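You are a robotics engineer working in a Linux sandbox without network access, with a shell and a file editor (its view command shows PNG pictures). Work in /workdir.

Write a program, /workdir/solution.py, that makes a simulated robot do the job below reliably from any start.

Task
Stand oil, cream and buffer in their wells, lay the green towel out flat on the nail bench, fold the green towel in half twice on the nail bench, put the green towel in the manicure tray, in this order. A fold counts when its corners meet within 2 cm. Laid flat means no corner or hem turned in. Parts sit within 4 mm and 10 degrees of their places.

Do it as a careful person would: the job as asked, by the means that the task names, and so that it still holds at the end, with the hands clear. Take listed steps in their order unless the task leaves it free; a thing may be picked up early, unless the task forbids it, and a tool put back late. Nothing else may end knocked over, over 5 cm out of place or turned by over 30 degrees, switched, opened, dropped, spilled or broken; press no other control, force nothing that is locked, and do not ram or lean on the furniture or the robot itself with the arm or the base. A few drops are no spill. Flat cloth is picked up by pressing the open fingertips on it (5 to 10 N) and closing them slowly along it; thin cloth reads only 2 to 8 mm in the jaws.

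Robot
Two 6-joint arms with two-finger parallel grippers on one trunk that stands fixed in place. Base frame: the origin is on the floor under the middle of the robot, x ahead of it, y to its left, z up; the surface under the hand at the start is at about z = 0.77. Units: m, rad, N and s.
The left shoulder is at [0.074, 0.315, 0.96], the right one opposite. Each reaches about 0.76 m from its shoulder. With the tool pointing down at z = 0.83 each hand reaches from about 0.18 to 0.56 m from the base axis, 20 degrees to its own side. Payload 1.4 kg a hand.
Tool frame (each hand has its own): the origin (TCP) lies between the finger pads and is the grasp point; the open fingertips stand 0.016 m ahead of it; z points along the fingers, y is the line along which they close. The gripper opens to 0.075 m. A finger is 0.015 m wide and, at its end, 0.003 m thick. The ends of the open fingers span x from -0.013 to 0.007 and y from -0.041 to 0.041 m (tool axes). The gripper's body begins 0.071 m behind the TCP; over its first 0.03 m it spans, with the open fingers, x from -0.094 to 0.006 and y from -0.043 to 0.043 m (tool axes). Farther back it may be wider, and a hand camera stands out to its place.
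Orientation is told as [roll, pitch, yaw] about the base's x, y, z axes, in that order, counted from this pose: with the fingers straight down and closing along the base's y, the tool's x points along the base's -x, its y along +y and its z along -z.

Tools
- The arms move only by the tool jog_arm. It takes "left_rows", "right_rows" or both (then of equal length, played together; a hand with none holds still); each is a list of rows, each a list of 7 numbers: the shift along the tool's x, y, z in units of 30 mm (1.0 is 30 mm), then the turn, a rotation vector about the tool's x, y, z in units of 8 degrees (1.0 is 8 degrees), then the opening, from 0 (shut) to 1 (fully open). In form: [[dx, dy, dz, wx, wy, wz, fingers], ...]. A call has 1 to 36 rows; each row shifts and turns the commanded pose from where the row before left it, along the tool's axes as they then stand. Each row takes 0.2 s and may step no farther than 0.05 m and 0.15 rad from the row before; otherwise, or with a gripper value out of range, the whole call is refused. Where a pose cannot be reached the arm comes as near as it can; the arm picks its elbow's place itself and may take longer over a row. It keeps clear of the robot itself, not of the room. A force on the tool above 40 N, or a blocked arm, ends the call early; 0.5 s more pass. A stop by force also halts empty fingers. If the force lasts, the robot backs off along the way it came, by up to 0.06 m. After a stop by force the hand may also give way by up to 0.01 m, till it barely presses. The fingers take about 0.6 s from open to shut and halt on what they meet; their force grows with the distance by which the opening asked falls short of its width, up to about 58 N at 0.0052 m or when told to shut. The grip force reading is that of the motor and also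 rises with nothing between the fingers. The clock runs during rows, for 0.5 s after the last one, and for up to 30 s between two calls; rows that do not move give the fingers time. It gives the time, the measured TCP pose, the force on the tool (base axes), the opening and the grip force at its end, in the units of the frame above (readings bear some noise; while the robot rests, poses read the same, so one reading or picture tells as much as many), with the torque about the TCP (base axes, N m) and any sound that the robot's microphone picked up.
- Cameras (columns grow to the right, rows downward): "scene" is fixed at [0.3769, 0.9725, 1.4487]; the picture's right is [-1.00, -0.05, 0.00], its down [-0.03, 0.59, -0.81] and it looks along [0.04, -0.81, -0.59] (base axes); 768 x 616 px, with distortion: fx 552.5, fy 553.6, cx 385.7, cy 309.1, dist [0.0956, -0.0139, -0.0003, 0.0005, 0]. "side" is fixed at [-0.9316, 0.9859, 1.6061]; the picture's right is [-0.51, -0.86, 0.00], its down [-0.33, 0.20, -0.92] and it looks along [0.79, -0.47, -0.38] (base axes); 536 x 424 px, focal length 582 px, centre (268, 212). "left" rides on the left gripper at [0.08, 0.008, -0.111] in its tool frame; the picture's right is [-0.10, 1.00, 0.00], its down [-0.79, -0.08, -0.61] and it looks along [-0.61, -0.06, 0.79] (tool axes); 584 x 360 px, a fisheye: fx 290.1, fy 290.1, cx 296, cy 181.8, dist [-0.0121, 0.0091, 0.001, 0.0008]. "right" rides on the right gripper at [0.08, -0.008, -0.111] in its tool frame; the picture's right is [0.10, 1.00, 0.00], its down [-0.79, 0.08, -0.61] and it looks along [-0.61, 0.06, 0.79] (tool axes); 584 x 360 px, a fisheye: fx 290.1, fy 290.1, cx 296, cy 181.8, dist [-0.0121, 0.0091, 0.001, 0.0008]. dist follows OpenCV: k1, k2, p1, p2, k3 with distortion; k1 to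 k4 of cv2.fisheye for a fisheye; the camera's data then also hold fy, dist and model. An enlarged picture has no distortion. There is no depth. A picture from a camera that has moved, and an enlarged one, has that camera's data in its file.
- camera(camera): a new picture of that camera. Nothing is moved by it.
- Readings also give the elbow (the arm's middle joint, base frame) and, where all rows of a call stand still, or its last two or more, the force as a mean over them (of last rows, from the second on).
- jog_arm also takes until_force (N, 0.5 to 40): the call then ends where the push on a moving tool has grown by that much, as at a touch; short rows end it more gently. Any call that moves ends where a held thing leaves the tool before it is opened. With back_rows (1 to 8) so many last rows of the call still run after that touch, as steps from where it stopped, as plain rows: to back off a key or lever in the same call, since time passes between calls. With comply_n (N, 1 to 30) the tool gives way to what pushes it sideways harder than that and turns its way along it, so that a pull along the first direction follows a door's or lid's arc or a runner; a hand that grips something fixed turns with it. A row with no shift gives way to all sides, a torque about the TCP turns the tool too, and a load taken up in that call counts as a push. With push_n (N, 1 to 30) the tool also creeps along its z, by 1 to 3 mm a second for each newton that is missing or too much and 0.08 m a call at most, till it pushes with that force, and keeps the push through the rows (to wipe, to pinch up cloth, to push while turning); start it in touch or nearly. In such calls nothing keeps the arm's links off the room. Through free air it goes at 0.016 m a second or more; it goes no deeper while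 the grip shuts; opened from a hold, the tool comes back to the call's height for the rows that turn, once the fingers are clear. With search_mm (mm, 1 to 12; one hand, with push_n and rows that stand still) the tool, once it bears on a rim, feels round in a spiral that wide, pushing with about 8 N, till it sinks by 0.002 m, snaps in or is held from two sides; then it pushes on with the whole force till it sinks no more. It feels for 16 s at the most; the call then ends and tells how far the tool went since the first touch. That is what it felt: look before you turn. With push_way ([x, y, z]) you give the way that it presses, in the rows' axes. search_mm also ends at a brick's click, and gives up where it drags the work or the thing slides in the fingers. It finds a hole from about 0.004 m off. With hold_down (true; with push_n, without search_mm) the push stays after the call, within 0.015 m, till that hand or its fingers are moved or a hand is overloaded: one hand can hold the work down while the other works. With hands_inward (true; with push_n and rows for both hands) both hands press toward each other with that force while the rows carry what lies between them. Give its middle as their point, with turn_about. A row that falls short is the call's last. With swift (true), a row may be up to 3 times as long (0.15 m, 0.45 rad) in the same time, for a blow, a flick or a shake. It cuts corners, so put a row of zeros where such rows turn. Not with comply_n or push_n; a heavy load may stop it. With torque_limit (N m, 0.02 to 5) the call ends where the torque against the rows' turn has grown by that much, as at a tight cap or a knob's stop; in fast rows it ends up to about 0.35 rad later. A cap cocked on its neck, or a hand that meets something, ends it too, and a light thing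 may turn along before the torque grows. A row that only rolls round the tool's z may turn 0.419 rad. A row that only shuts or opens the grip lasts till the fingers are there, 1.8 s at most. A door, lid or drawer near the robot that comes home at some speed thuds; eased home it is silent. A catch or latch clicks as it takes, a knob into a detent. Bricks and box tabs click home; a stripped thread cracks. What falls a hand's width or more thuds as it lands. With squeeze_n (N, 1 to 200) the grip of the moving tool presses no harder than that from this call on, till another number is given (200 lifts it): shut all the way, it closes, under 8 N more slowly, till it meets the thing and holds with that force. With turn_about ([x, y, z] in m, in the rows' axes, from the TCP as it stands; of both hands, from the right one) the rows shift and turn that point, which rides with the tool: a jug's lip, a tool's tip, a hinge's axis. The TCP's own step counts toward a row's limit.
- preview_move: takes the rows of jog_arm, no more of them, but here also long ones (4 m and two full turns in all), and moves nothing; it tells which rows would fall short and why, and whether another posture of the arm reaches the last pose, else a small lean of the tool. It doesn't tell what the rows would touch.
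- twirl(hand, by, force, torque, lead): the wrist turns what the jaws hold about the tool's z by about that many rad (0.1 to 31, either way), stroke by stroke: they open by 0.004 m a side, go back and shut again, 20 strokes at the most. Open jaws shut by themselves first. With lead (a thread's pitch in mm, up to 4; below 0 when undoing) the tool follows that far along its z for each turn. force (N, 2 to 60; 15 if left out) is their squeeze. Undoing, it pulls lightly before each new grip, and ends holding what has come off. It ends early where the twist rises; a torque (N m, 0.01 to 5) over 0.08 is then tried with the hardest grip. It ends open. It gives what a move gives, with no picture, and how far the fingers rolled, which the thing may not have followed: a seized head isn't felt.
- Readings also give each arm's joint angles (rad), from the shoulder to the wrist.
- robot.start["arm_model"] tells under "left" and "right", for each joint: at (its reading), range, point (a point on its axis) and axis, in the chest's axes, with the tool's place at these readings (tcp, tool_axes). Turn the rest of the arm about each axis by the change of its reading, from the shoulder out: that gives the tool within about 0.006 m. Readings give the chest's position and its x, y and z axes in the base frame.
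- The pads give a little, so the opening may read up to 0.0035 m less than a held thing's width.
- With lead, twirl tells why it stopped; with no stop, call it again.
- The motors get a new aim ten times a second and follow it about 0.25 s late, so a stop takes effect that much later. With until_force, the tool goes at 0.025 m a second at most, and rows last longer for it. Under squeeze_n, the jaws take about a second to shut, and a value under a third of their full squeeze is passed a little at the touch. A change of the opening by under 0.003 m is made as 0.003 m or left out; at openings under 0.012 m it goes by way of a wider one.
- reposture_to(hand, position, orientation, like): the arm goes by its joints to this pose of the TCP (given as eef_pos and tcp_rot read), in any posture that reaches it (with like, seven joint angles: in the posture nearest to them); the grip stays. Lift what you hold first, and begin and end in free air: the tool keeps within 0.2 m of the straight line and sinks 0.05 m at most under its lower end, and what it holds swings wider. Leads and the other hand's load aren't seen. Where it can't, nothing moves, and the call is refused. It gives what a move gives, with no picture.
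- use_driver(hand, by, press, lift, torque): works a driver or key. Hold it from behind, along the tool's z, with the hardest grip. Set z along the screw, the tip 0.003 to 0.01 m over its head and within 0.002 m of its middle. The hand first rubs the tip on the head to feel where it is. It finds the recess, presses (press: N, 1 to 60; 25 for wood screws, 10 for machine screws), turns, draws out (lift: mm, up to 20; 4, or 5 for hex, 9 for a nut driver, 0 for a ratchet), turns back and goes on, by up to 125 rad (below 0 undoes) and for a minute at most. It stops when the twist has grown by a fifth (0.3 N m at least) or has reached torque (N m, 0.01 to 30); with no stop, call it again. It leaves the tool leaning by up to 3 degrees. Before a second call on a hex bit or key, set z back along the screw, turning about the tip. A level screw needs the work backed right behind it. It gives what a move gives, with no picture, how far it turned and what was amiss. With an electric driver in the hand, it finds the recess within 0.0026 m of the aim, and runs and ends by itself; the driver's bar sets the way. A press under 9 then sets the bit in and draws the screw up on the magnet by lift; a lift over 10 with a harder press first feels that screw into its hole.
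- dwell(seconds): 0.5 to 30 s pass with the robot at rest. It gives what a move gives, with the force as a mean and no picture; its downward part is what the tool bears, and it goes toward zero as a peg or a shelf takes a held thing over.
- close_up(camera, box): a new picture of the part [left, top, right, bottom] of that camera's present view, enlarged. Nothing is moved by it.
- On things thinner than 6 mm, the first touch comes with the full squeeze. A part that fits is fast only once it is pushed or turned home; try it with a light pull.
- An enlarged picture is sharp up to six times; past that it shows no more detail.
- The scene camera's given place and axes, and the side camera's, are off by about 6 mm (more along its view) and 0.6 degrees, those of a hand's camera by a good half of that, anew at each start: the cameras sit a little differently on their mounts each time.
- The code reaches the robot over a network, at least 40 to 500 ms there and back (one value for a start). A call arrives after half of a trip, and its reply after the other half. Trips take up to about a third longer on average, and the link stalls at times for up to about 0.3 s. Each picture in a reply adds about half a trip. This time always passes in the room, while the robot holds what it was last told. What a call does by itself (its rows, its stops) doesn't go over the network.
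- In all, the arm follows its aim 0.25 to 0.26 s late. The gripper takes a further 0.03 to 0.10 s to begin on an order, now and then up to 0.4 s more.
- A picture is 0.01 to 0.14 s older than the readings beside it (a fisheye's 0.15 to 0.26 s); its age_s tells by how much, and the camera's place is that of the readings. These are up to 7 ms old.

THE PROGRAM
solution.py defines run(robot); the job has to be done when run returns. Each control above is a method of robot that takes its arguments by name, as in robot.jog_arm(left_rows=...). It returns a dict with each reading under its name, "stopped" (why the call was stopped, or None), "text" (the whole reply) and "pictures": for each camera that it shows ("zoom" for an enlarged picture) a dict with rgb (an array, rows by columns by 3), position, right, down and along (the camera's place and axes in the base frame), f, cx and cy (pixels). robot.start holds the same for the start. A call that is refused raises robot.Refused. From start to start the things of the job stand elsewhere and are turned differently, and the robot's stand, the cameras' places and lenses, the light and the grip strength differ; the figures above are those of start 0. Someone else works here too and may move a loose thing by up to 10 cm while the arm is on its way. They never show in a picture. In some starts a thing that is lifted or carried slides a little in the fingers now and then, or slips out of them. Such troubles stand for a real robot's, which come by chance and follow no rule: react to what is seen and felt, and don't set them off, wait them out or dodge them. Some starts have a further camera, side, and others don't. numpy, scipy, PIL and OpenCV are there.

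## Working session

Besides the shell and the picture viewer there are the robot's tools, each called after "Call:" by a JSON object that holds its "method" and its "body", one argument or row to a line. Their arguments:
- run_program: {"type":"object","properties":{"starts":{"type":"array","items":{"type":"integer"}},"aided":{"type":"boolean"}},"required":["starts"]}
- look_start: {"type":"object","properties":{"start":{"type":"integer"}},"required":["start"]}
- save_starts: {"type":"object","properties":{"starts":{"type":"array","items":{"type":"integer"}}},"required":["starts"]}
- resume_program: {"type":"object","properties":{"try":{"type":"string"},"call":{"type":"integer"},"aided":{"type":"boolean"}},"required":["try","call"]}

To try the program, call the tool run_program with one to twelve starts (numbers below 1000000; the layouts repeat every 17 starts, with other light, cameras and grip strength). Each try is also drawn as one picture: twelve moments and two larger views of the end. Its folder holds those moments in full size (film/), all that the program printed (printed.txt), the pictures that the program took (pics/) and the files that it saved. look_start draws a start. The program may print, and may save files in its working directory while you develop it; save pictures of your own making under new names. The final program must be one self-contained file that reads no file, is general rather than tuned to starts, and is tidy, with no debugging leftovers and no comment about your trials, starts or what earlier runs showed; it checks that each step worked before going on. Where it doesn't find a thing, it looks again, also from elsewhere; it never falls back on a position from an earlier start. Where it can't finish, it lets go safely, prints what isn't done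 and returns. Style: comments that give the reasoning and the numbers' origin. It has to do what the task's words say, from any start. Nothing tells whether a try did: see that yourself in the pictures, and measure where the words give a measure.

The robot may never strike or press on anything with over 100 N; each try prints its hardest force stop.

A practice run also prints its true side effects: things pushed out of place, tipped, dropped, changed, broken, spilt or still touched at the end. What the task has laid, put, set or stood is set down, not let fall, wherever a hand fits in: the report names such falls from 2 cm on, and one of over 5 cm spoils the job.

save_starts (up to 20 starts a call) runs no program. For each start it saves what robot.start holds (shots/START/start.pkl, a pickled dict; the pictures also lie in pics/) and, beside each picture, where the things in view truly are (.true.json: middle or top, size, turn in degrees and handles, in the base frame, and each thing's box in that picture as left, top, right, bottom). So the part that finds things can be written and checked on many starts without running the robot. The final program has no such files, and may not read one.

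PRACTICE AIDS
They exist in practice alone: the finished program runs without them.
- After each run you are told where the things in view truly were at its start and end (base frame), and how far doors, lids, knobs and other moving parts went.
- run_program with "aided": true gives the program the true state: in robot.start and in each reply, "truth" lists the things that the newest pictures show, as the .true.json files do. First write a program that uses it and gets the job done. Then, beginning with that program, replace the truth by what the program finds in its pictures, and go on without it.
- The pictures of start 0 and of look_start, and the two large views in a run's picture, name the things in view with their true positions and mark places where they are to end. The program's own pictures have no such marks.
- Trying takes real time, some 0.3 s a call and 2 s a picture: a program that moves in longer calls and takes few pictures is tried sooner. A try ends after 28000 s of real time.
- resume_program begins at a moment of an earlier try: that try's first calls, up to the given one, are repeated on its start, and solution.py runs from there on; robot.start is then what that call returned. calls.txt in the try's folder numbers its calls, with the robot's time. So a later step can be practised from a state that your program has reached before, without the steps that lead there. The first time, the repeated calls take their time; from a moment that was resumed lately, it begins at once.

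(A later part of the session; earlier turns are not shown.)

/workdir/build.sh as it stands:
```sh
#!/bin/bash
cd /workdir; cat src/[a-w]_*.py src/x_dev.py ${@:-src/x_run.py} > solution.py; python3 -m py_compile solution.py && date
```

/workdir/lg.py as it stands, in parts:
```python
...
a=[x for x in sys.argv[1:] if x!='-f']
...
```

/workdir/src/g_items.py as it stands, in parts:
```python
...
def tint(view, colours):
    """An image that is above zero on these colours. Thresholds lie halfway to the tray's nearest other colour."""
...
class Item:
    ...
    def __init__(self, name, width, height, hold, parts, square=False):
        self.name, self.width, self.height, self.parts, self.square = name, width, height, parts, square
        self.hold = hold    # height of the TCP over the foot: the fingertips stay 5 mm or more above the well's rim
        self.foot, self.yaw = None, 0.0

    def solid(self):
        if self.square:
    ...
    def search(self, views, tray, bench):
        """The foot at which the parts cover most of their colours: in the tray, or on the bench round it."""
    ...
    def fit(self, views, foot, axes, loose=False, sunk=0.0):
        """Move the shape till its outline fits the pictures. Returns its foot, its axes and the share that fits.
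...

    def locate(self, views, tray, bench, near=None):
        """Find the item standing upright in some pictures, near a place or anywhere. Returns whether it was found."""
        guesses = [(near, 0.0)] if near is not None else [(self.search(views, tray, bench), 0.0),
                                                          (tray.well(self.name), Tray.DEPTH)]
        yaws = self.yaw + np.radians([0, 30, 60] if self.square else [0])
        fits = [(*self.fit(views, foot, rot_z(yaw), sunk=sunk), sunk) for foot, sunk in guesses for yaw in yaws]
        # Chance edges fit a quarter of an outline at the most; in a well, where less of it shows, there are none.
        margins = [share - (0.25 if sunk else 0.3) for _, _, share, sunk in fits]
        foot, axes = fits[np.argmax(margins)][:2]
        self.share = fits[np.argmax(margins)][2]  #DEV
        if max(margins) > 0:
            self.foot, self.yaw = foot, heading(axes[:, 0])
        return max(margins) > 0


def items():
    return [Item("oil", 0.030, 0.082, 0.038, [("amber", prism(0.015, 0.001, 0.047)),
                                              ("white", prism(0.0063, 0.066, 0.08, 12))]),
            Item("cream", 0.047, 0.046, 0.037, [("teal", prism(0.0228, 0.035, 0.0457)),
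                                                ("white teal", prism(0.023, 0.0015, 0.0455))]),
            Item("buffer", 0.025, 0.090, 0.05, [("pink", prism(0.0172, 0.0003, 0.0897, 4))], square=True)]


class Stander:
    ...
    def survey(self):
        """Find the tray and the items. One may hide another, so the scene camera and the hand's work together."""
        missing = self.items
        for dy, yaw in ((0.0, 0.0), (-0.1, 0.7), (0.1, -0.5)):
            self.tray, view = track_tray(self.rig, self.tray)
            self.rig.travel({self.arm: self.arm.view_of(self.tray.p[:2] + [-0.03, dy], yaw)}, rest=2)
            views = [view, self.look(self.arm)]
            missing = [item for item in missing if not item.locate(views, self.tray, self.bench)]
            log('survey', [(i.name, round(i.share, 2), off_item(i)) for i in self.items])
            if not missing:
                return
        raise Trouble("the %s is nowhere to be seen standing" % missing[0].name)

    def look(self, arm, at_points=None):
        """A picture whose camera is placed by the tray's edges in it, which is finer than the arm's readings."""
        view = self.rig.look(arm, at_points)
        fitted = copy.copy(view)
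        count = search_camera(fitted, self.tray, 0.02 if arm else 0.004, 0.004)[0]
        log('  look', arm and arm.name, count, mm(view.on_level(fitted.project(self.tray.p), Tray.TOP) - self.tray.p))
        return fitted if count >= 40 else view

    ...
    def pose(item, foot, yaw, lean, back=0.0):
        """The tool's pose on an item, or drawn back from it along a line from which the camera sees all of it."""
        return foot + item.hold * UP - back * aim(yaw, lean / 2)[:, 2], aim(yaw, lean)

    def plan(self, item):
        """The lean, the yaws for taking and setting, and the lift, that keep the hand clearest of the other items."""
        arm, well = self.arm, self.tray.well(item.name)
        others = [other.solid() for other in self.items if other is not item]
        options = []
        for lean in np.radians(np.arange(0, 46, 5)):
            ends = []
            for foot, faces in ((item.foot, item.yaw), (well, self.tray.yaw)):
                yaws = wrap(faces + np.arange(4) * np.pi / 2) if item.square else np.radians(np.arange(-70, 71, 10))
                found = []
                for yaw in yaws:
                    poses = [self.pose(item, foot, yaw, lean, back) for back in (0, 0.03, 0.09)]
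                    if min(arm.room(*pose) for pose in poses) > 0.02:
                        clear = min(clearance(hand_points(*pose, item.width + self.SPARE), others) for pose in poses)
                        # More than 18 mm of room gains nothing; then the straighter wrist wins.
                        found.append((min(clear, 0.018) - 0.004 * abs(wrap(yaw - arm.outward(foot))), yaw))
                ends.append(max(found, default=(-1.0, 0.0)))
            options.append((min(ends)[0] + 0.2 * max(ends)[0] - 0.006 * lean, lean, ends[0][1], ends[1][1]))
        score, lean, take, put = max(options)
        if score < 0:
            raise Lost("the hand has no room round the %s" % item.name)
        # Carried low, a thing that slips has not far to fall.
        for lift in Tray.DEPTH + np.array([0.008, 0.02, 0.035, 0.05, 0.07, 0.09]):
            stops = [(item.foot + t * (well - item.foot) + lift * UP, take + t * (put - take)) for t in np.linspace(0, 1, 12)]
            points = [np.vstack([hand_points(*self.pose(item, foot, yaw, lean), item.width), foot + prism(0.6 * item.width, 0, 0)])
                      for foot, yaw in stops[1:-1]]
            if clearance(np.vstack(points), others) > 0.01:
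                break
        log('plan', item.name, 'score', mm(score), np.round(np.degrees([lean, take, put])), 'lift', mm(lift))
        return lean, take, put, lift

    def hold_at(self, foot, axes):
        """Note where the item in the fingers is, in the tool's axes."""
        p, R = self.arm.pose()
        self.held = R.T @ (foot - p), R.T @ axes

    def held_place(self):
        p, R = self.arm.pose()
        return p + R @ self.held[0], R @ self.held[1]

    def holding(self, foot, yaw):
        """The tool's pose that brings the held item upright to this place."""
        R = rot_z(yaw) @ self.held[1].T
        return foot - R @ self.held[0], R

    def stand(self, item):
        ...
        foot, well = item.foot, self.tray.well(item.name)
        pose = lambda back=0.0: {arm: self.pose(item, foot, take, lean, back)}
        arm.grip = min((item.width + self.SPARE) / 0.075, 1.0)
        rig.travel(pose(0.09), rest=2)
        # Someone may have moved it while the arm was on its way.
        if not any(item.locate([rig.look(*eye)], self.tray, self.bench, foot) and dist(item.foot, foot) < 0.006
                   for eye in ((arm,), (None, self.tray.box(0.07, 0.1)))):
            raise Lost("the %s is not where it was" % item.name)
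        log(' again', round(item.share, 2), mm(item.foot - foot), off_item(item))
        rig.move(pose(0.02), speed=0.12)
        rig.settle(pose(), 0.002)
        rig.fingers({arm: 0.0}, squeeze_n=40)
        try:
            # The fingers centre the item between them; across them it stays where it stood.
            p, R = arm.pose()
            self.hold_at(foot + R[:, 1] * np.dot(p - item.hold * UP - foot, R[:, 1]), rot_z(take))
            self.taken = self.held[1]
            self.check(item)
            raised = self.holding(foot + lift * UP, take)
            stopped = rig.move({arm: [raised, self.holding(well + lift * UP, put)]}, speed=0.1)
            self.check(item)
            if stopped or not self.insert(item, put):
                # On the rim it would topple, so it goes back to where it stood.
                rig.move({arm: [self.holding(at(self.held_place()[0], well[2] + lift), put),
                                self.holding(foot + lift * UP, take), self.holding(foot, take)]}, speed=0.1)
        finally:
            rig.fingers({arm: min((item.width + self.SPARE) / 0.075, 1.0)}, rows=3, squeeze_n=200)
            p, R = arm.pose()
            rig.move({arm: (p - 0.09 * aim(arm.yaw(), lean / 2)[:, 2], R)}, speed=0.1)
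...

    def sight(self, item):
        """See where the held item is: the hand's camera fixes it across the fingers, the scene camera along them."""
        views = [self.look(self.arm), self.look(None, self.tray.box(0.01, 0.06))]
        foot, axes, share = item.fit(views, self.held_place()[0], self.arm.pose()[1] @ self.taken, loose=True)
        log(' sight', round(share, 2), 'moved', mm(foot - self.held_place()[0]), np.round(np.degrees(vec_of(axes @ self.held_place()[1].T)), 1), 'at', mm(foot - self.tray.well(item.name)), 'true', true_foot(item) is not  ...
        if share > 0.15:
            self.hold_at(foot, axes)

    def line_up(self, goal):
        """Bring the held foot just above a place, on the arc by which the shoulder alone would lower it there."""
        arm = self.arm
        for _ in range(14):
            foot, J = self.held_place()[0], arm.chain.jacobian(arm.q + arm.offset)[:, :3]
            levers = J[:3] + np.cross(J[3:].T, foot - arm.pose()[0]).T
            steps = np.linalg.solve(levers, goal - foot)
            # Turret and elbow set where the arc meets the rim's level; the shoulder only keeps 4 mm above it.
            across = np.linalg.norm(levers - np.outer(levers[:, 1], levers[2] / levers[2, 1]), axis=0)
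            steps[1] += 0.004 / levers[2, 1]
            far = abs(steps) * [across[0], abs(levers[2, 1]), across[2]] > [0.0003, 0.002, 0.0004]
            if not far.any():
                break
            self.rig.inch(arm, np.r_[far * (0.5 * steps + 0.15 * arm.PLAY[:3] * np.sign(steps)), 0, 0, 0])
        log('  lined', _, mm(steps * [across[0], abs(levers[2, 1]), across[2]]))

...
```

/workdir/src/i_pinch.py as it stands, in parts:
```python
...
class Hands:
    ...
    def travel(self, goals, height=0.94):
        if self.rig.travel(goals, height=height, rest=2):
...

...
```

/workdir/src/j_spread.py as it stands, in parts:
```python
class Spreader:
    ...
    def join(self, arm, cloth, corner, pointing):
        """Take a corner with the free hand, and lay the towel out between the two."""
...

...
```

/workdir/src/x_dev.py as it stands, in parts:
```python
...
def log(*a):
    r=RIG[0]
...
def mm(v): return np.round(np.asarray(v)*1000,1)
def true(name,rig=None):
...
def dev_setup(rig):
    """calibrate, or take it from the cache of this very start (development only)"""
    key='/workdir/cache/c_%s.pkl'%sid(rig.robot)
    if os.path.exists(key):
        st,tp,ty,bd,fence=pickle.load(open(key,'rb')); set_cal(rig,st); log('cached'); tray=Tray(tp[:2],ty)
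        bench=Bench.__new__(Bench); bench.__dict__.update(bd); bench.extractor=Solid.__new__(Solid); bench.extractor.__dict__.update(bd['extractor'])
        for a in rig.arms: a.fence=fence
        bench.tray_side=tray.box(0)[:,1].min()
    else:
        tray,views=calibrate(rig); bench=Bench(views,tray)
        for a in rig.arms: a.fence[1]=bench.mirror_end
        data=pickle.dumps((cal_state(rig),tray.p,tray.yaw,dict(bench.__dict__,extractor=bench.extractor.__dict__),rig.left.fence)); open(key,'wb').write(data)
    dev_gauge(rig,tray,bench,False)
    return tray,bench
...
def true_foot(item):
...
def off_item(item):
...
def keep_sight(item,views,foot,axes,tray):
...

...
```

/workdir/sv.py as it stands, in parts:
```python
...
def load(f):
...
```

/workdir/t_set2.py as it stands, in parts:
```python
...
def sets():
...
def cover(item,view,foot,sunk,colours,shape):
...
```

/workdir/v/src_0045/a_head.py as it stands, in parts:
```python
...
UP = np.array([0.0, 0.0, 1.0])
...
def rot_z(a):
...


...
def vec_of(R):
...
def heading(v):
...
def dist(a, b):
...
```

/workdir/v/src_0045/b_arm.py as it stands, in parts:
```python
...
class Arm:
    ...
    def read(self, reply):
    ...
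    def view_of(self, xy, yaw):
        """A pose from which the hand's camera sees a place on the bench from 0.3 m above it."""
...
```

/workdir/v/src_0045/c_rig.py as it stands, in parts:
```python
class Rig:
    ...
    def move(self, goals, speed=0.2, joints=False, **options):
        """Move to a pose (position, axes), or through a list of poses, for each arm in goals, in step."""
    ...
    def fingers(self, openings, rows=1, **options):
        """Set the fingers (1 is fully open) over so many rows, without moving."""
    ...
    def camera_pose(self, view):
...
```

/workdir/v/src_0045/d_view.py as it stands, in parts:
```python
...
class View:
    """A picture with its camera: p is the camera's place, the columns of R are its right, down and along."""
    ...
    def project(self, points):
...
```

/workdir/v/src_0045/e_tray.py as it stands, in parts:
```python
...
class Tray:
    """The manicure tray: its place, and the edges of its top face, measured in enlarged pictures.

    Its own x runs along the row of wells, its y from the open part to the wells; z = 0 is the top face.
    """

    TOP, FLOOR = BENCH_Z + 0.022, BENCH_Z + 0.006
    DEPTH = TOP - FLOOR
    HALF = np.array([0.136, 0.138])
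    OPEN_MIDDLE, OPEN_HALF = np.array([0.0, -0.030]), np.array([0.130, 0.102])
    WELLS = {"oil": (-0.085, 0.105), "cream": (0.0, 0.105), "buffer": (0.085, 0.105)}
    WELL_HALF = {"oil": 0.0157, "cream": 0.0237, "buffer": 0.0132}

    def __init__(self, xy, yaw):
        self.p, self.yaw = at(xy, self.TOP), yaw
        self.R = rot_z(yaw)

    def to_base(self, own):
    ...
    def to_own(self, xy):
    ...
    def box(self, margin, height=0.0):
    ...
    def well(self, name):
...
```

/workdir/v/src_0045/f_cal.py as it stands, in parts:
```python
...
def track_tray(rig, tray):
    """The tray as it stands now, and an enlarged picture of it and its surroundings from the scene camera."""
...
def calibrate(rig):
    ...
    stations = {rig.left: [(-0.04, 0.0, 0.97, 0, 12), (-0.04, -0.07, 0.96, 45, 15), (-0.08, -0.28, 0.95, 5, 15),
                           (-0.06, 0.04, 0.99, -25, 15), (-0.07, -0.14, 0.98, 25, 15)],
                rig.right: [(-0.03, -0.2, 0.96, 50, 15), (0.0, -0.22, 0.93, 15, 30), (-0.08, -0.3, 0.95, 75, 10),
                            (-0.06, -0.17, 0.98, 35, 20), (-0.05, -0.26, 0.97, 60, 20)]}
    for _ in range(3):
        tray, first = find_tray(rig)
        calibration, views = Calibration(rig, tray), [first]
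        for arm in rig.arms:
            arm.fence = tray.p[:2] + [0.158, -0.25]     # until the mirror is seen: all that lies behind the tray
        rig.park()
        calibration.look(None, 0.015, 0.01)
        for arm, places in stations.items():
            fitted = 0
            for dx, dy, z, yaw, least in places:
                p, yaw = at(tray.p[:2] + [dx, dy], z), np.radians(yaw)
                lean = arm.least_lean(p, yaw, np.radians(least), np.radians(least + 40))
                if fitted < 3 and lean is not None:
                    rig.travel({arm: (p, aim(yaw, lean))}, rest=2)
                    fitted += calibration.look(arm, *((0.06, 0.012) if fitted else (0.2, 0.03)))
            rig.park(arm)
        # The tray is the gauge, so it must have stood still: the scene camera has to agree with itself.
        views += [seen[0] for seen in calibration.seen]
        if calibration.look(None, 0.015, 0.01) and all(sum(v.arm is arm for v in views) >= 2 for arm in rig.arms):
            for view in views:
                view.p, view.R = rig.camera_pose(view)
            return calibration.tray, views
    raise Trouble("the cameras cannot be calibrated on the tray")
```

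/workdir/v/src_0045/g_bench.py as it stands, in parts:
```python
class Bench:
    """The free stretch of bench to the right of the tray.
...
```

View /workdir/v/a.png

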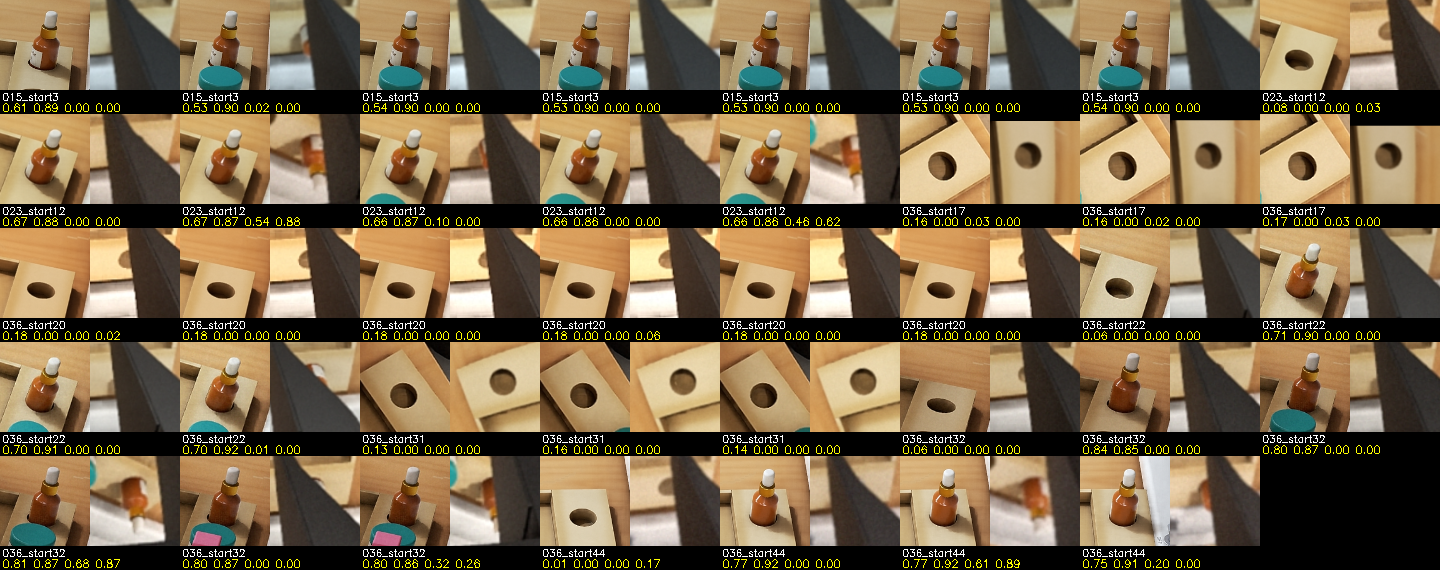

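```bash
cd /workdir; python3 - <<'EOF'
import re
p='src/g_items.py'; s=open(p).read()
old=s[s.index("    def locate(self, views, tray, bench, near=None):"):s.index("def items():")]
new='''    def cover(self, views, foot, axes, sunk):
        """The share of its least visible part that shows the part's colours, in the picture that shows it best."""
        shares = np.zeros((len(self.parts), len(views)))
        for (i, (colours, shape)), (k, view) in itertools.product(enumerate(self.parts), enumerate(views)):
            mask = np.zeros(view.rgb.shape[:2], np.uint8)
            uv = view.project(foot + np.maximum(shape, [-1, -1, sunk]) @ axes.T)
            cv2.fillConvexPoly(mask, cv2.convexHull(uv.astype(np.int32)), 1)
            shares[i, k] = np.sum(tint(view, colours)[mask > 0] > 0) / max(mask.sum(), 1)
        return shares.max(1).min()

    def locate(self, views, tray, bench, near=None):
        """Find the item standing upright in some pictures, near a place or anywhere. Returns whether it was found."""
        guesses = [(near, 0.0)] if near is not None else [(tray.well(self.name), Tray.DEPTH), (None, 0.0)]
        yaws = self.yaw + np.radians([0, 30, 60] if self.square else [0])
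        for foot, sunk in guesses:
            foot = self.search(views, tray, bench) if foot is None else foot
            # Filled with its colours, an outline is at least half covered; an empty well covers a fifth at the most.
            if self.cover(views, foot, rot_z(self.yaw), sunk) < 0.25:
                continue
            foot, axes, share = max((self.fit(views, foot, rot_z(yaw), sunk=sunk) for yaw in yaws), key=lambda fit: fit[2])
            self.share = share, self.cover(views, foot, axes, sunk)  #DEV
            # Chance edges fit a quarter of an outline at the most; in a well, where less of it shows, there are none.
            if share > (0.15 if sunk else 0.27) and self.cover(views, foot, axes, sunk) > 0.35:
                self.foot, self.yaw = foot, heading(axes[:, 0])
                return True
        return False


'''
s=s.replace(old,new)
s=s.replace("self.foot, self.yaw = None, 0.0\n","self.foot, self.yaw = None, 0.0\n        self.share = 0  #DEV\n")
s=s.replace("[(i.name, round(i.share, 2), off_item(i)) for i in self.items]","[(i.name, np.round(i.share, 2), off_item(i)) for i in self.items]")
s=s.replace("log(' again', round(item.share, 2)","log(' again', np.round(item.share, 2)")
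open(p,'w').write(s)
EOF
./build.sh; cat > t_set3.py <<'EOF'
from t_set2 import *
import time
for name,n,V,tray in list(sets())[int(sys.argv[1])::2]:
    B=S.Bench.__new__(S.Bench); T=json.load(open('shots/%d/pics/000_scene.true.json'%(n if n<23 else n%17)))['things']; B.edge=[t for t in T if t['name']=='nail bench'][0]['top'][0]-0.215
    row=[]; t0=time.process_time()
    for it in S.items():
        wc=it.cover(V,tray.well(it.name),S.rot_z(0),0.016)
        ok=it.locate(V,tray,B)
        row.append('%s w%.2f %s %s'%(it.name[:3],wc,np.round(it.share,2),('well %.1f'%(1000*S.dist(it.foot,tray.well(it.name))) if S.dist(it.foot,tray.well(it.name))<0.01 else 'free %s'%np.round(tray.to_own(it.foot)*1000)) if ok else 'NONE'))
    print(name,' | '.join(row),'%.1fs'%(time.process_time()-t0),flush=True)
EOF
export OMP_NUM_THREADS=1 OPENBLAS_NUM_THREADS=1; (python3 t_set3.py 0 > /tmp/a0.txt 2>&1 & python3 t_set3.py 1 > /tmp/a1.txt 2>&1; wait); sort /tmp/a0.txt /tmp/a1.txt
```

```text
015_start3 oil w0.53 [0.23 0.53] well 0.5 | cre w0.94 [0.57 0.95] well 0.3 | buf w0.00 [0.28 0.77] free [ -0. -53.] 4.4s
015_start3 oil w0.53 [0.23 0.53] well 0.5 | cre w0.95 [0.55 0.93] well 0.7 | buf w0.00 [0.28 0.76] free [ -0. -53.] 4.9s
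015_start3 oil w0.53 [0.24 0.53] well 0.7 | cre w0.95 [0.55 0.95] well 0.3 | buf w0.00 [0.27 0.76] free [ -0. -54.] 4.1s
015_start3 oil w0.53 [0.24 0.54] well 1.8 | cre w0.95 [0.57 0.95] well 0.3 | buf w0.00 [0.28 0.78] free [ -0. -54.] 5.6s
015_start3 oil w0.54 [0.22 0.54] well 0.7 | cre w0.95 [0.53 0.95] well 0.4 | buf w0.00 [0.28 0.76] free [ -0. -53.] 4.9s
015_start3 oil w0.54 [0.23 0.53] well 0.7 | cre w0.95 [0.53 0.95] well 0.1 | buf w0.00 [0.31 0.77] free [ -0. -54.] 3.9s
015_start3 oil w0.61 [0.28 0.61] well 0.9 | cre w0.00 [0.56 0.91] free [-69. -45.] | buf w0.00 [0.31 0.81] free [ -0. -54.] 5.8s
023_start12 oil w0.03 [0.42 0.68] free [ 76. -61.] | cre w0.00 [0.55 0.81] free [-71. -45.] | buf w0.00 [0.83 0.9 ] free [  5. -75.] 5.6s
023_start12 oil w0.66 [0.23 0.66] well 1.2 | cre w0.83 [0.38 0.82] well 1.6 | buf w0.99 [0.57 0.98] well 0.6 4.0s
023_start12 oil w0.66 [0.35 0.65] well 1.2 | cre w0.83 [0.46 0.81] well 1.4 | buf w0.00 [0.88 0.91] free [  5. -75.] 4.2s
023_start12 oil w0.66 [0.39 0.65] well 1.2 | cre w0.76 [0.42 0.74] well 2.5 | buf w0.99 [0.52 0.96] well 0.9 3.7s
023_start12 oil w0.67 [0.25 0.66] well 1.1 | cre w0.00 [0.57 0.81] free [-71. -45.] | buf w0.00 [0.91 0.89] free [  5. -75.] 5.7s
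023_start12 oil w0.67 [0.34 0.65] well 1.6 | cre w0.00 [0.54 0.6 ] free [-71. -45.] | buf w0.00 [0.8  0.91] free [  4. -75.] 5.5s
036_start17 oil w0.00 [0.28 0.66] free [ 74. -61.] | cre w0.00 [0.63 0.87] free [-70. -45.] | buf w0.00 [0.57 0.84] free [  5. -75.] 6.0s
036_start17 oil w0.00 [0.32 0.71] free [ 74. -61.] | cre w0.86 [0.5  0.84] well 2.1 | buf w0.00 [0.57 0.84] free [  5. -74.] 5.6s
036_start17 oil w0.00 [0.36 0.71] free [ 75. -60.] | cre w0.86 [0.47 0.84] well 1.9 | buf w0.89 [0.6  0.92] well 1.1 5.2s
036_start20 oil w0.00 [0.51 0.82] free [ 76. -60.] | cre w0.00 [0.63 0.77] free [-71. -45.] | buf w0.00 [0.83 0.88] free [  5. -75.] 6.5s
036_start20 oil w0.00 [0.52 0.82] free [ 75. -60.] | cre w0.00 [0.66 0.78] free [-71. -45.] | buf w0.00 [0.84 0.91] free [  5. -75.] 6.3s
036_start20 oil w0.00 [0.52 0.82] free [ 76. -60.] | cre w0.00 [0.65 0.78] free [-71. -45.] | buf w0.00 [0.83 0.91] free [  5. -75.] 6.6s
036_start20 oil w0.00 [0.52 0.83] free [ 76. -60.] | cre w0.00 [0.64 0.78] free [-71. -45.] | buf w0.00 [0.83 0.9 ] free [  5. -75.] 6.4s
036_start20 oil w0.02 [0.47 0.83] free [ 76. -60.] | cre w0.00 [0.65 0.77] free [-71. -45.] | buf w0.00 [0.82 0.91] free [  5. -75.] 6.3s
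036_start20 oil w0.06 [0.51 0.83] free [ 75. -60.] | cre w0.00 [0.65 0.79] free [-71. -45.] | buf w0.00 [0.84 0.9 ] free [  5. -75.] 6.2s
036_start22 oil w0.00 [0.37 0.68] free [ 75. -61.] | cre w0.00 [0.57 0.86] free [-70. -45.] | buf w0.00 [0.84 0.94] free [  5. -75.] 6.0s
036_start22 oil w0.70 [0.27 0.7 ] well 1.5 | cre w0.92 [0.52 0.92] well 0.6 | buf w0.00 [0.89 0.93] free [  5. -75.] 4.7s
036_start22 oil w0.70 [0.29 0.71] well 1.3 | cre w0.90 [0.46 0.9 ] well 1.1 | buf w0.97 [0.6  0.97] well 1.2 4.1s
036_start22 oil w0.71 [0.27 0.7 ] well 1.5 | cre w0.00 [0.6  0.87] free [-70. -45.] | buf w0.00 [0.85 0.93] free [  5. -75.] 5.4s
036_start31 oil w0.00 [0.32 0.43] free [ 75. -60.] | cre w0.00 [0.45 0.85] free [-70. -46.] | buf w0.00 [0.8 0.9] free [  5. -75.] 6.0s
036_start31 oil w0.00 [0.33 0.43] free [ 75. -60.] | cre w0.91 [0.59 0.92] well 0.6 | buf w0.00 [0.77 0.88] free [  5. -75.] 5.6s
036_start31 oil w0.00 [0.4  0.71] free [ 75. -60.] | cre w0.90 [0.57 0.91] well 0.5 | buf w0.92 [0.84 0.92] well 0.5 5.1s
036_start32 oil w0.00 [0.38 0.8 ] free [ 75. -60.] | cre w0.00 [0.62 0.83] free [-71. -45.] | buf w0.00 [0.78 0.92] free [  5. -75.] 6.4s
036_start32 oil w0.80 [0.24 0.8 ] well 0.6 | cre w0.86 [0.47 0.86] well 1.4 | buf w0.96 [0.51 0.97] well 2.5 4.4s
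036_start32 oil w0.80 [0.26 0.8 ] well 0.5 | cre w0.93 [0.61 0.92] well 0.6 | buf w0.00 [0.89 0.95] free [  5. -75.] 4.9s
036_start32 oil w0.80 [0.33 0.8 ] well 3.7 | cre w0.83 [0.49 0.82] well 0.8 | buf w0.96 [0.57 0.95] well 1.0 4.0s
036_start32 oil w0.81 [0.36 0.8 ] well 1.8 | cre w0.93 [0.57 0.91] well 1.5 | buf w0.00 [0.81 0.93] free [  4. -75.] 4.8s
036_start32 oil w0.84 [0.28 0.84] well 0.8 | cre w0.00 [0.63 0.83] free [-71. -45.] | buf w0.00 [0.86 0.95] free [  5. -75.] 6.1s
036_start44 oil w0.01 [0.41 0.67] free [ 76. -61.] | cre w0.00 [0.47 0.82] free [-70. -46.] | buf w0.00 [0.85 0.93] free [  5. -75.] 6.4s
036_start44 oil w0.75 [0.27 0.72] well 2.3 | cre w0.00 [0.3  0.62] free [ 56. -57.] | buf w0.00 [0.78 0.96] free [  4. -91.] 5.4s
036_start44 oil w0.77 [0.26 0.77] well 0.7 | cre w0.00 [0.53 0.83] free [-70. -45.] | buf w0.00 [0.93 0.96] free [  5. -75.] 5.7s
036_start44 oil w0.77 [0.29 0.73] well 3.1 | cre w0.00 [0.44 0.72] free [-70. -46.] | buf w0.00 [0.64 0.96] free [  4. -75.] 5.4s
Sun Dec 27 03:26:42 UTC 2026
```

```bash
cd /workdir; python3 - <<'EOF'
p='src/g_items.py'; s=open(p).read()
def rep(a,b,cnt=1):
    global s
    assert s.count(a)>=1,a
    s=s.replace(a,b)
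old=s[s.index("        for foot, sunk in guesses:\n"):s.index("def items():")]
new='''        for guess, sunk in guesses:
            guess = self.search(views, tray, bench) if guess is None else guess
            # The item's colours cover half of its outline or more; those of an empty well a fifth at the most.
            if self.cover(views, guess, rot_z(self.yaw), sunk) < 0.25:
                continue
            fits = [self.fit(views, guess, rot_z(yaw), sunk=sunk) for yaw in yaws]
            foot, axes, share = max(fits, key=lambda fit: fit[2])
            self.share = share, self.cover(views, foot, axes, sunk)  #DEV
            # A well leaves it less than a millimetre, so what fits farther off than the cameras err is not in it.
            placed = dist(foot, guess) < 0.006 and share > 0.15 if sunk else share > 0.24
            if placed and self.cover(views, foot, axes, sunk) > 0.35:
                self.foot, self.yaw = (guess if sunk else foot), heading(axes[:, 0])
                return True
        return False


'''
rep(old,new)
rep('''            self.tray, view = track_tray(self.rig, self.tray)
            self.rig.travel({self.arm: self.arm.view_of(self.tray.p[:2] + [-0.03, dy], yaw)}, rest=2)
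            views = [view, self.look(self.arm)]
            missing = [item for item in missing if not item.locate(views, self.tray, self.bench)]
''','''            self.tray, view = track_tray(self.rig, self.tray)
            views = [view]
            try:
                self.rig.travel({self.arm: self.arm.view_of(self.tray.p[:2] + [-0.03, dy], yaw)}, rest=2)
                views.append(self.look(self.arm))
            except Lost:
                pass    # out of reach: the scene camera has to do alone
            missing = [item for item in missing if not item.locate(views, self.tray, self.bench)]
''')
rep("for lean in np.radians(np.arange(0, 46, 5)):","for lean in np.radians(np.arange(0, 56, 5)):")
rep('''        # Carried low, a thing that slips has not far to fall.
        for lift in Tray.DEPTH + np.array([0.008, 0.02, 0.035, 0.05, 0.07, 0.09]):''',
'''        # Carried low, a thing that slips has not far to fall; 2 cm over the rims it clears them even if it slides.
        for lift in Tray.DEPTH + np.array([0.02, 0.035, 0.05, 0.07, 0.09]):''')
old=s[s.index("    def sight(self, item):"):s.index("    def line_up(self, goal):")]
new='''    def sight(self, item):
        """See where the held item is: the hand's camera fixes it across the fingers, the scene camera along them."""
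        views = [self.look(self.arm), self.look(None, self.tray.box(0.01, 0.08))]
        foot, axes = self.held_place()[0], self.arm.pose()[1] @ self.taken
        # It may have slid down between the fingers.
        covers = [item.cover(views[1:], foot - slide * UP, axes, 0.0) for slide in np.arange(0, 0.03, 0.004)]
        slides = {0.0, 0.004 * np.argmax(covers)} if max(covers) > covers[0] + 0.1 else {0.0}
        foot, axes, share = max((item.fit(views, foot - slide * UP, axes, loose=True) for slide in slides),
                                key=lambda fit: fit[2])
        log(' sight', round(share, 2), np.round(covers, 2), 'moved', mm(foot - self.held_place()[0]), np.round(np.degrees(vec_of(axes @ self.held_place()[1].T)), 1), 'at', mm(foot - self.tray.well(item.name)), 'true', true_foot(item) is not None and mm(true_foot(item) - foot), keep_sight(item, views, *self.held_place(), self.tray))
        if share > 0.15:
            self.hold_at(foot, axes)

'''
rep(old,new)
open(p,'w').write(s)
p='src/f_cal.py'; s=open(p).read()
rep('''            for view in views:
                view.p, view.R = rig.camera_pose(view)
''','''            for view in views:
                view.p, view.R = rig.camera_pose(view)
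            for arm in rig.arms:
                arm.fence[0] = calibration.tray.p[0] + Tray.MIRROR
''')
rep("arm.fence = tray.p[:2] + [0.158, -0.25]     # until","arm.fence = tray.p[:2] + [Tray.MIRROR, -0.25]   # until")
open(p,'w').write(s)
p='src/e_tray.py'; s=open(p).read()
rep("    OPEN_MIDDLE, OPEN_HALF =","    MIRROR = 0.158      # so far beyond the tray's middle the room is free of the mirror behind it\n    OPEN_MIDDLE, OPEN_HALF =")
open(p,'w').write(s)
p='src/x_dev.py'; s=open(p).read()
rep("        for a in rig.arms: a.fence=fence\n","        for a in rig.arms: a.fence=np.array([tray.p[0]+Tray.MIRROR,fence[1]])\n")
open(p,'w').write(s)
EOF
./build.sh; ls runs/036_start44/g*; python3 lg.py 036 44 . | sed -n 18,60p | cut -c1-220
```

```text
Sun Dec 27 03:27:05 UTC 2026
runs/036_start44/g015_oil.pkl
runs/036_start44/g023_cream.pkl
76.1 #32 look None 416 [-0.2 -0.2 0. ]
76.1 #32 sight 0.33 moved [ 0.1 -0.4 2. ] [0.1 0. 0. ] at [-0.7 3.1 67.9] true [-0.8 0.1 -0.9] swell [ 0.2 1.1 -0.1 -0. -0.1 0. 0. 0. ]
90.1 #42 lined 7 [0. 1.4 0.4]
92.5 #44 probe (0, 0) [-0.6 -0.5 11.8] [-0.1 0.6 -0.1] [-6.1 -1.6 1.4]
93.9 #45 bottom [-0.3 -1. 0.1] [ 0.8 -0.4 3.1]
102.5 #49 tray 449 [-0.4 0.1 0. ] 0.0
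106.9 #51 look left 327 [-0.5 -0. 0. ]
106.9 #51 survey [('oil', 0.25, [-161.1, -166.8, 0.0]), ('cream', 0.53, [-0.6, 0.2, 0.0]), ('buffer', 0.94, [-0.9, 0.8, 0.0, -0.1])]
114.5 #53 tray 450 [-0.4 0.1 0. ] -0.0
120.0 #55 look left 318 [-0.4 0. 0. ]
120.0 #55 survey [('oil', 0.29, [-0.4, 0.2, 0.0]), ('cream', 0.53, [-0.6, 0.2, 0.0]), ('buffer', 0.94, [-0.9, 0.8, 0.0, -0.1])]
120.0 #55 plan cream score 5.3 [ 45. -60. -10.] lift 24.0
128.8 #57 again 0.73 [-2. 1. 0.] [-2.7, 1.2, 0.0]
139.7 #63 look left 55 [ 6.2 -10.5 0. ]
139.7 #64 look None 110 [ 2.3 -1.9 0. ]
139.7 #64 sight 0.1 moved [-2.2 0.3 5.3] [-0.1 0.1 0. ] at [-24.7 3.2 18.2] true [ -2.3 3.8 -16.2] swell [-0.2 -0.1 0.4 -0.1 -0. 0. 0. 0. ]
145.1 #67 stopped: stopped in row 1 (left hand): the held thing left the tool; the commanded pose is now the measured one
161.9 #81 lined 13 [ 0.6 2.1 -0.4]
167.0 #84 lost: the cream is not in the fingers
171.8 #86 tray 219 [15.1 -2.6 0. ] -1.31
171.8 #87 tray 422 [12.2 0.1 0. ] -0.11
171.8 #88 tray 423 [-0. -0.1 0. ] -0.02
177.8 #90 look left 379 [0.3 0.5 0. ]
177.8 #90 survey [('oil', 0.3, [-0.7, -0.3, 0.0]), ('cream', 0.3, [-22.2, 94.1, 0.0]), ('buffer', 0.77, [-0.6, 0.4, 0.0, 0.0])]
186.6 #92 tray 426 [ 0. -0.1 0. ] -0.02
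186.6 #92 TROUBLE the left hand cannot look there
186.6 #92 end
```

```bash
cd /workdir; python3 - <<'EOF'
p='src/g_items.py'; s=open(p).read()
a='''            raised = self.holding(foot + lift * UP, take)
            stopped = rig.move({arm: [raised, self.holding(well + lift * UP, put)]}, speed=0.1)
'''
b='''            stopped = any(rig.move({arm: self.holding(place + lift * UP, yaw)}, speed=0.1)
                          for place, yaw in ((foot, take), (well, put)))
'''
assert a in s; open(p,'w').write(s.replace(a,b))
EOF
./build.sh; cat > /tmp/ts.py <<'EOF'
import glob,pickle,numpy as np,solution as S
for f in sorted(glob.glob('runs/0[23]*/g*.pkl'))[-26:]:
    d=pickle.load(open(f,'rb')); it=[i for i in S.items() if i.name==d['name']][0]; V=[]
    for w in d['views']:
        v=S.View(w['pic']); v.p,v.R,v.hands=w['p'],w['R'],w['hands']; V.append(v)
    c=[it.cover(V[1:],d['foot']-s*S.UP,d['axes'],0.0) for s in np.arange(0,0.03,0.004)]
    print(f[5:],np.round(c,2),S.mm(d['true']-d['foot']) if d['true'] is not None else '')
EOF
PYTHONPATH=. python3 /tmp/ts.py; cat t_plan.py | head -30
```

```text
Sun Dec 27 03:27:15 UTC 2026
import sys,json,pickle,numpy as np,solution as S
from fake import Fake
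S.log=lambda *a:0
def setup(i,shift=(0,0,0),off=None):
    f=Fake(i); T={t['name']:t for t in f.truth if 'top' not in t}; b=[t for t in f.truth if t['name']=='nail bench'][0]['top']; tr=T['manicure tray']
    rig=S.RIG[0]=S.Rig(S.Rec(f)); tray=S.Tray(tr['centre'][:2],np.radians(tr['yaw'])); B=S.Bench.__new__(S.Bench); B.edge=b[0]-0.215
    for a in rig.arms:
        a.fence=np.array([tray.p[0]+0.158,b[1]+0.25]); a.shift=np.array(shift,float)
        if off is not None: a.offset=np.array(off)
    st=S.Stander(rig,tray,B)
    for it in st.items:
        t=T.get(S.NAMES[it.name])
        if t is None: return None
        it.foot=S.at(t['centre'],tray.FLOOR); it.yaw=np.radians(t['yaw'])
    return st
if __name__=='__main__':
  for i in map(int,sys.argv[1:] or range(17)):
    for sh,off in (((0,0,0),None),((-0.015,0,0),[0,0,0.01,0.04,0,0]),((-0.015,0,0),[0,0,-0.01,-0.04,0,0])):
        st=setup(i,sh,off); out=[]
        if st is None: print(i,'hidden'); break
        S.log=lambda *a:out.append(' '.join(map(str,a[1:])))
        for it in st.items:
            try: st.plan(it)
            except S.Lost as l: out.append(it.name+' NO ROOM')
            it.foot,it.yaw=st.tray.well(it.name),st.tray.yaw
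        print(i,' | '.join(out))Traceback (most recent call last):
  File "/tmp/ts.py", line 1, in <module>
    import glob,pickle,numpy as np,solution as S
  File "/workdir/solution.py", line 5, in <module>
    import cv2
ModuleNotFoundError: No module named 'cv2'
```

```bash
cd /workdir; cp /tmp/ts.py t_ts.py; python3 t_ts.py; (time python3 t_plan.py 0 1 3 10 15) 2>&1 | cut -c1-200
```

```text
023_start12/g006_oil.pkl [0. 0. 0. 0. 0. 0. 0. 0.] [ 0.7 -2.  -1.1]
023_start12/g014_cream.pkl [0. 0. 0. 0. 0. 0. 0. 0.] [ 0.2  2.2 -0.6]
023_start12/g017_cream.pkl [0. 0. 0. 0. 0. 0. 0. 0.] [ 1.2 -0.9 -1.9]
023_start12/g023_buffer.pkl [0.31 0.31 0.31 0.32 0.32 0.33 0.33 0.34] [-3.   2.  -0.3]
036_start17/g015_cream.pkl [0. 0. 0. 0. 0. 0. 0. 0.] [ 1.3 -7.5  0.1]
036_start17/g021_buffer.pkl [0. 0. 0. 0. 0. 0. 0. 0.] [-1.1 -7.4  1. ]
036_start17/g024_buffer.pkl [0. 0. 0. 0. 0. 0. 0. 0.] [ 1.1 -1.2  0.7]
036_start22/g015_oil.pkl [0. 0. 0. 0. 0. 0. 0. 0.] [ 1.1 -4.4 -1.3]
036_start22/g021_cream.pkl [0. 0. 0. 0. 0. 0. 0. 0.] [-2.1  0.3 -0.8]
036_start22/g024_cream.pkl [0. 0. 0. 0. 0. 0. 0. 0.] [ 1.  -1.1 -1.8]
036_start22/g030_buffer.pkl [0.29 0.29 0.29 0.3  0.3  0.31 0.31 0.31] [-1.8  1.5 -2.9]
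036_start22/g033_buffer.pkl [0.27 0.3  0.3  0.31 0.31 0.31 0.31 0.32] [ 1.2 -1.3 -1.6]
036_start31/g015_cream.pkl [0.06 0.07 0.07 0.07 0.07 0.07 0.07 0.07] [ 2.  -0.7 -0.1]
036_start31/g021_buffer.pkl [0.03 0.04 0.04 0.04 0.04 0.04 0.04 0.04] [ 2.6 -1.2  0.1]
036_start32/g015_oil.pkl [0. 0. 0. 0. 0. 0. 0. 0.] [ 1.7 -4.2  1. ]
036_start32/g021_cream.pkl [0.07 0.09 0.08 0.07 0.06 0.05 0.03 0.02] [-2.6 -0.2 -0.6]
036_start32/g029_buffer.pkl [0.36 0.37 0.37 0.37 0.38 0.38 0.38 0.39] [-1.3  1.2 -0.3]
036_start32/g032_buffer.pkl [0.35 0.37 0.38 0.38 0.38 0.38 0.39 0.39] [ 2.1 -1.9  0.2]
036_start44/g015_oil.pkl [0. 0. 0. 0. 0. 0. 0. 0.] [-0.7 -0.3  1.1]
036_start44/g023_cream.pkl [0.01 0.01 0.02 0.05 0.07 0.08 0.08 0.08] [ -4.5   4.  -11. ]
0 oil score 14.7 [30. 10. 40.] lift 36.0 | cream score 18.6 [25. 10. 30.] lift 36.0 | buffer score 16.7 [30. 16.  4.] lift 36.0
0 oil score 14.7 [30. 10. 40.] lift 36.0 | cream score 18.6 [25. 10. 30.] lift 36.0 | buffer score 16.7 [30. 16.  4.] lift 36.0
0 oil score 14.7 [30. 10. 40.] lift 36.0 | cream score 18.6 [25. 10. 30.] lift 36.0 | buffer score 16.7 [30. 16.  4.] lift 36.0
1 oil score 13.3 [ 40. -40.   0.] lift 36.0 | cream score 15.6 [20. 50. 40.] lift 36.0 | buffer score 16.6 [30. 13.  1.] lift 36.0
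1 oil score 13.3 [ 40. -40.   0.] lift 36.0 | cream score 15.6 [20. 50. 40.] lift 36.0 | buffer score 16.6 [30. 13.  1.] lift 36.0
1 oil score 13.3 [ 40. -40.   0.] lift 36.0 | cream score 15.6 [20. 50. 40.] lift 36.0 | buffer score 16.6 [30. 13.  1.] lift 36.0
3 oil score 11.1 [ 45.  60. -20.] lift 66.0 | cream score 12.2 [ 50. -50.  30.] lift 86.0 | buffer score 15.9 [40. 11. -1.] lift 36.0
3 oil score 11.1 [ 45.  60. -20.] lift 66.0 | cream score 12.2 [ 50. -50.  30.] lift 86.0 | buffer score 15.9 [40. 11. -1.] lift 36.0
3 oil score 11.1 [ 45.  60. -20.] lift 66.0 | cream score 12.2 [ 50. -50.  30.] lift 86.0 | buffer score 15.9 [40. 11. -1.] lift 36.0
10 oil score 11.3 [ 40.  70. -20.] lift 51.0 | cream score 12.0 [ 50. -50.  30.] lift 86.0 | buffer score 16.1 [40. 13.  1.] lift 36.0
10 oil score 11.3 [ 40.  70. -20.] lift 51.0 | cream score 12.0 [ 50. -50.  30.] lift 86.0 | buffer score 16.1 [40. 13.  1.] lift 36.0
10 oil score 11.3 [ 40.  70. -20.] lift 51.0 | cream score 12.0 [ 50. -50.  30.] lift 86.0 | buffer score 16.1 [40. 13.  1.] lift 36.0
15 oil score 10.7 [ 45.  60. -20.] lift 66.0 | cream score 12.2 [ 50. -50.  30.] lift 86.0 | buffer score 16.0 [35. 12.  0.] lift 36.0
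15 oil score 10.7 [ 45.  60. -20.] lift 66.0 | cream score 12.2 [ 50. -50.  30.] lift 86.0 | buffer score 16.0 [35. 12.  0.] lift 36.0
15 oil score 10.7 [ 45.  60. -20.] lift 66.0 | cream score 12.2 [ 50. -50.  30.] lift 86.0 | buffer score 16.0 [35. 12.  0.] lift 36.0

real	0m15.465s
user	0m15.351s
sys	0m0.098s
```

```bash
cd /workdir; cat > t_ts.py <<'EOF'
import glob,pickle,sys,numpy as np,solution as S
for f in sorted(glob.glob('runs/0[23]*/g*.pkl'))[int(sys.argv[1])::2]:
    d=pickle.load(open(f,'rb')); it=[i for i in S.items() if i.name==d['name']][0]; V=[]
    for w in d['views']:
        v=S.View(w['pic']); v.p,v.R,v.hands=w['p'],w['R'],w['hands']; V.append(v)
    out=[]
    for dz in (-0.008,0,0.008,0.016):
        p,R,sh=it.fit(V,d['foot']+dz*S.UP,d['axes'],loose=True); out.append('%.2f %s'%(sh,np.round((p-d['true'])*1000).astype(int)))
    print(f[5:-4],' | '.join(out))
EOF
export OMP_NUM_THREADS=1 OPENBLAS_NUM_THREADS=1; (python3 t_ts.py 0 > /tmp/a0.txt 2>&1 & python3 t_ts.py 1 > /tmp/a1.txt 2>&1; wait); sort /tmp/a0.txt /tmp/a1.txt
```

```text
023_start12/g006_oil 0.30 [1 1 1] | 0.33 [1 1 1] | 0.14 [-2  1 12] | 0.14 [ 6  4 17]
023_start12/g014_cream 0.17 [ 0 -1 -4] | 0.29 [ 0 -1  1] | 0.17 [ 0 -1  2] | 0.06 [-1 -1 16]
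023_start12/g017_cream 0.38 [-1  0  0] | 0.37 [-1  0  1] | 0.08 [-2 -1  9] | 0.08 [ 6  5 13]
023_start12/g023_buffer 0.45 [ 1  1 -5] | 0.46 [2 0 1] | 0.49 [1 1 0] | 0.39 [-1  2 13]
036_start17/g015_cream 0.14 [ 3  3 -4] | 0.18 [-2  1  1] | 0.11 [-2  1 12] | 0.10 [-2  1 19]
036_start17/g021_buffer 0.14 [ 6  4 -8] | 0.32 [ 0  1 -2] | 0.23 [-4  1  9] | 0.09 [-2 15 12]
036_start17/g024_buffer 0.29 [ 2  1 -5] | 0.35 [-2  1  0] | 0.34 [-5  2  5] | 0.28 [-2  2 14]
036_start22/g015_oil 0.26 [ 0  4 -3] | 0.24 [ 1  4 -1] | 0.28 [-3  6  5] | 0.17 [-3  6 17]
036_start22/g021_cream 0.12 [-1 -1 -3] | 0.24 [-1 -1  1] | 0.13 [-1 -2  5] | 0.11 [-5 -2 21]
036_start22/g024_cream 0.33 [-1  0  0] | 0.34 [-1  0  0] | 0.10 [-5 -2 11] | 0.05 [-2 12 16]
036_start22/g030_buffer 0.50 [1 0 0] | 0.46 [1 0 0] | 0.49 [1 0 3] | 0.36 [ 1  0 16]
036_start22/g033_buffer 0.50 [-1  0  0] | 0.50 [-1  0  0] | 0.35 [-1  0  9] | 0.34 [-1  0 10]
036_start31/g015_cream 0.22 [ -3  -1 -12] | 0.34 [ 1 -1  0] | 0.35 [ 1 -1  0] | 0.10 [-4  0 13]
036_start31/g021_buffer 0.29 [-1 -1 -5] | 0.40 [ 0 -1  0] | 0.39 [ 0 -1  0] | 0.20 [-2 -1 15]
036_start32/g015_oil 0.21 [ 1  0 -9] | 0.35 [1 0 1] | 0.37 [1 0 1] | 0.21 [ 1  1 14]
036_start32/g021_cream 0.43 [0 0 0] | 0.43 [0 0 0] | 0.13 [0 0 9] | 0.15 [ 0 -3 19]
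036_start32/g029_buffer 0.53 [0 1 0] | 0.50 [0 1 0] | 0.53 [0 0 1] | 0.35 [ 1  0 13]
036_start32/g032_buffer 0.53 [-1  0 -1] | 0.50 [-1  0  0] | 0.56 [-1  0  0] | 0.43 [-1  0 15]
036_start44/g015_oil 0.25 [ 1  0 -3] | 0.33 [1 0 1] | 0.34 [1 0 1] | 0.17 [ 1  0 16]
036_start44/g023_cream 0.07 [ 0 -4  5] | 0.10 [ 2 -4 16] | 0.06 [ 3 -5 19] | 0.13 [ 4 -2 25]
```

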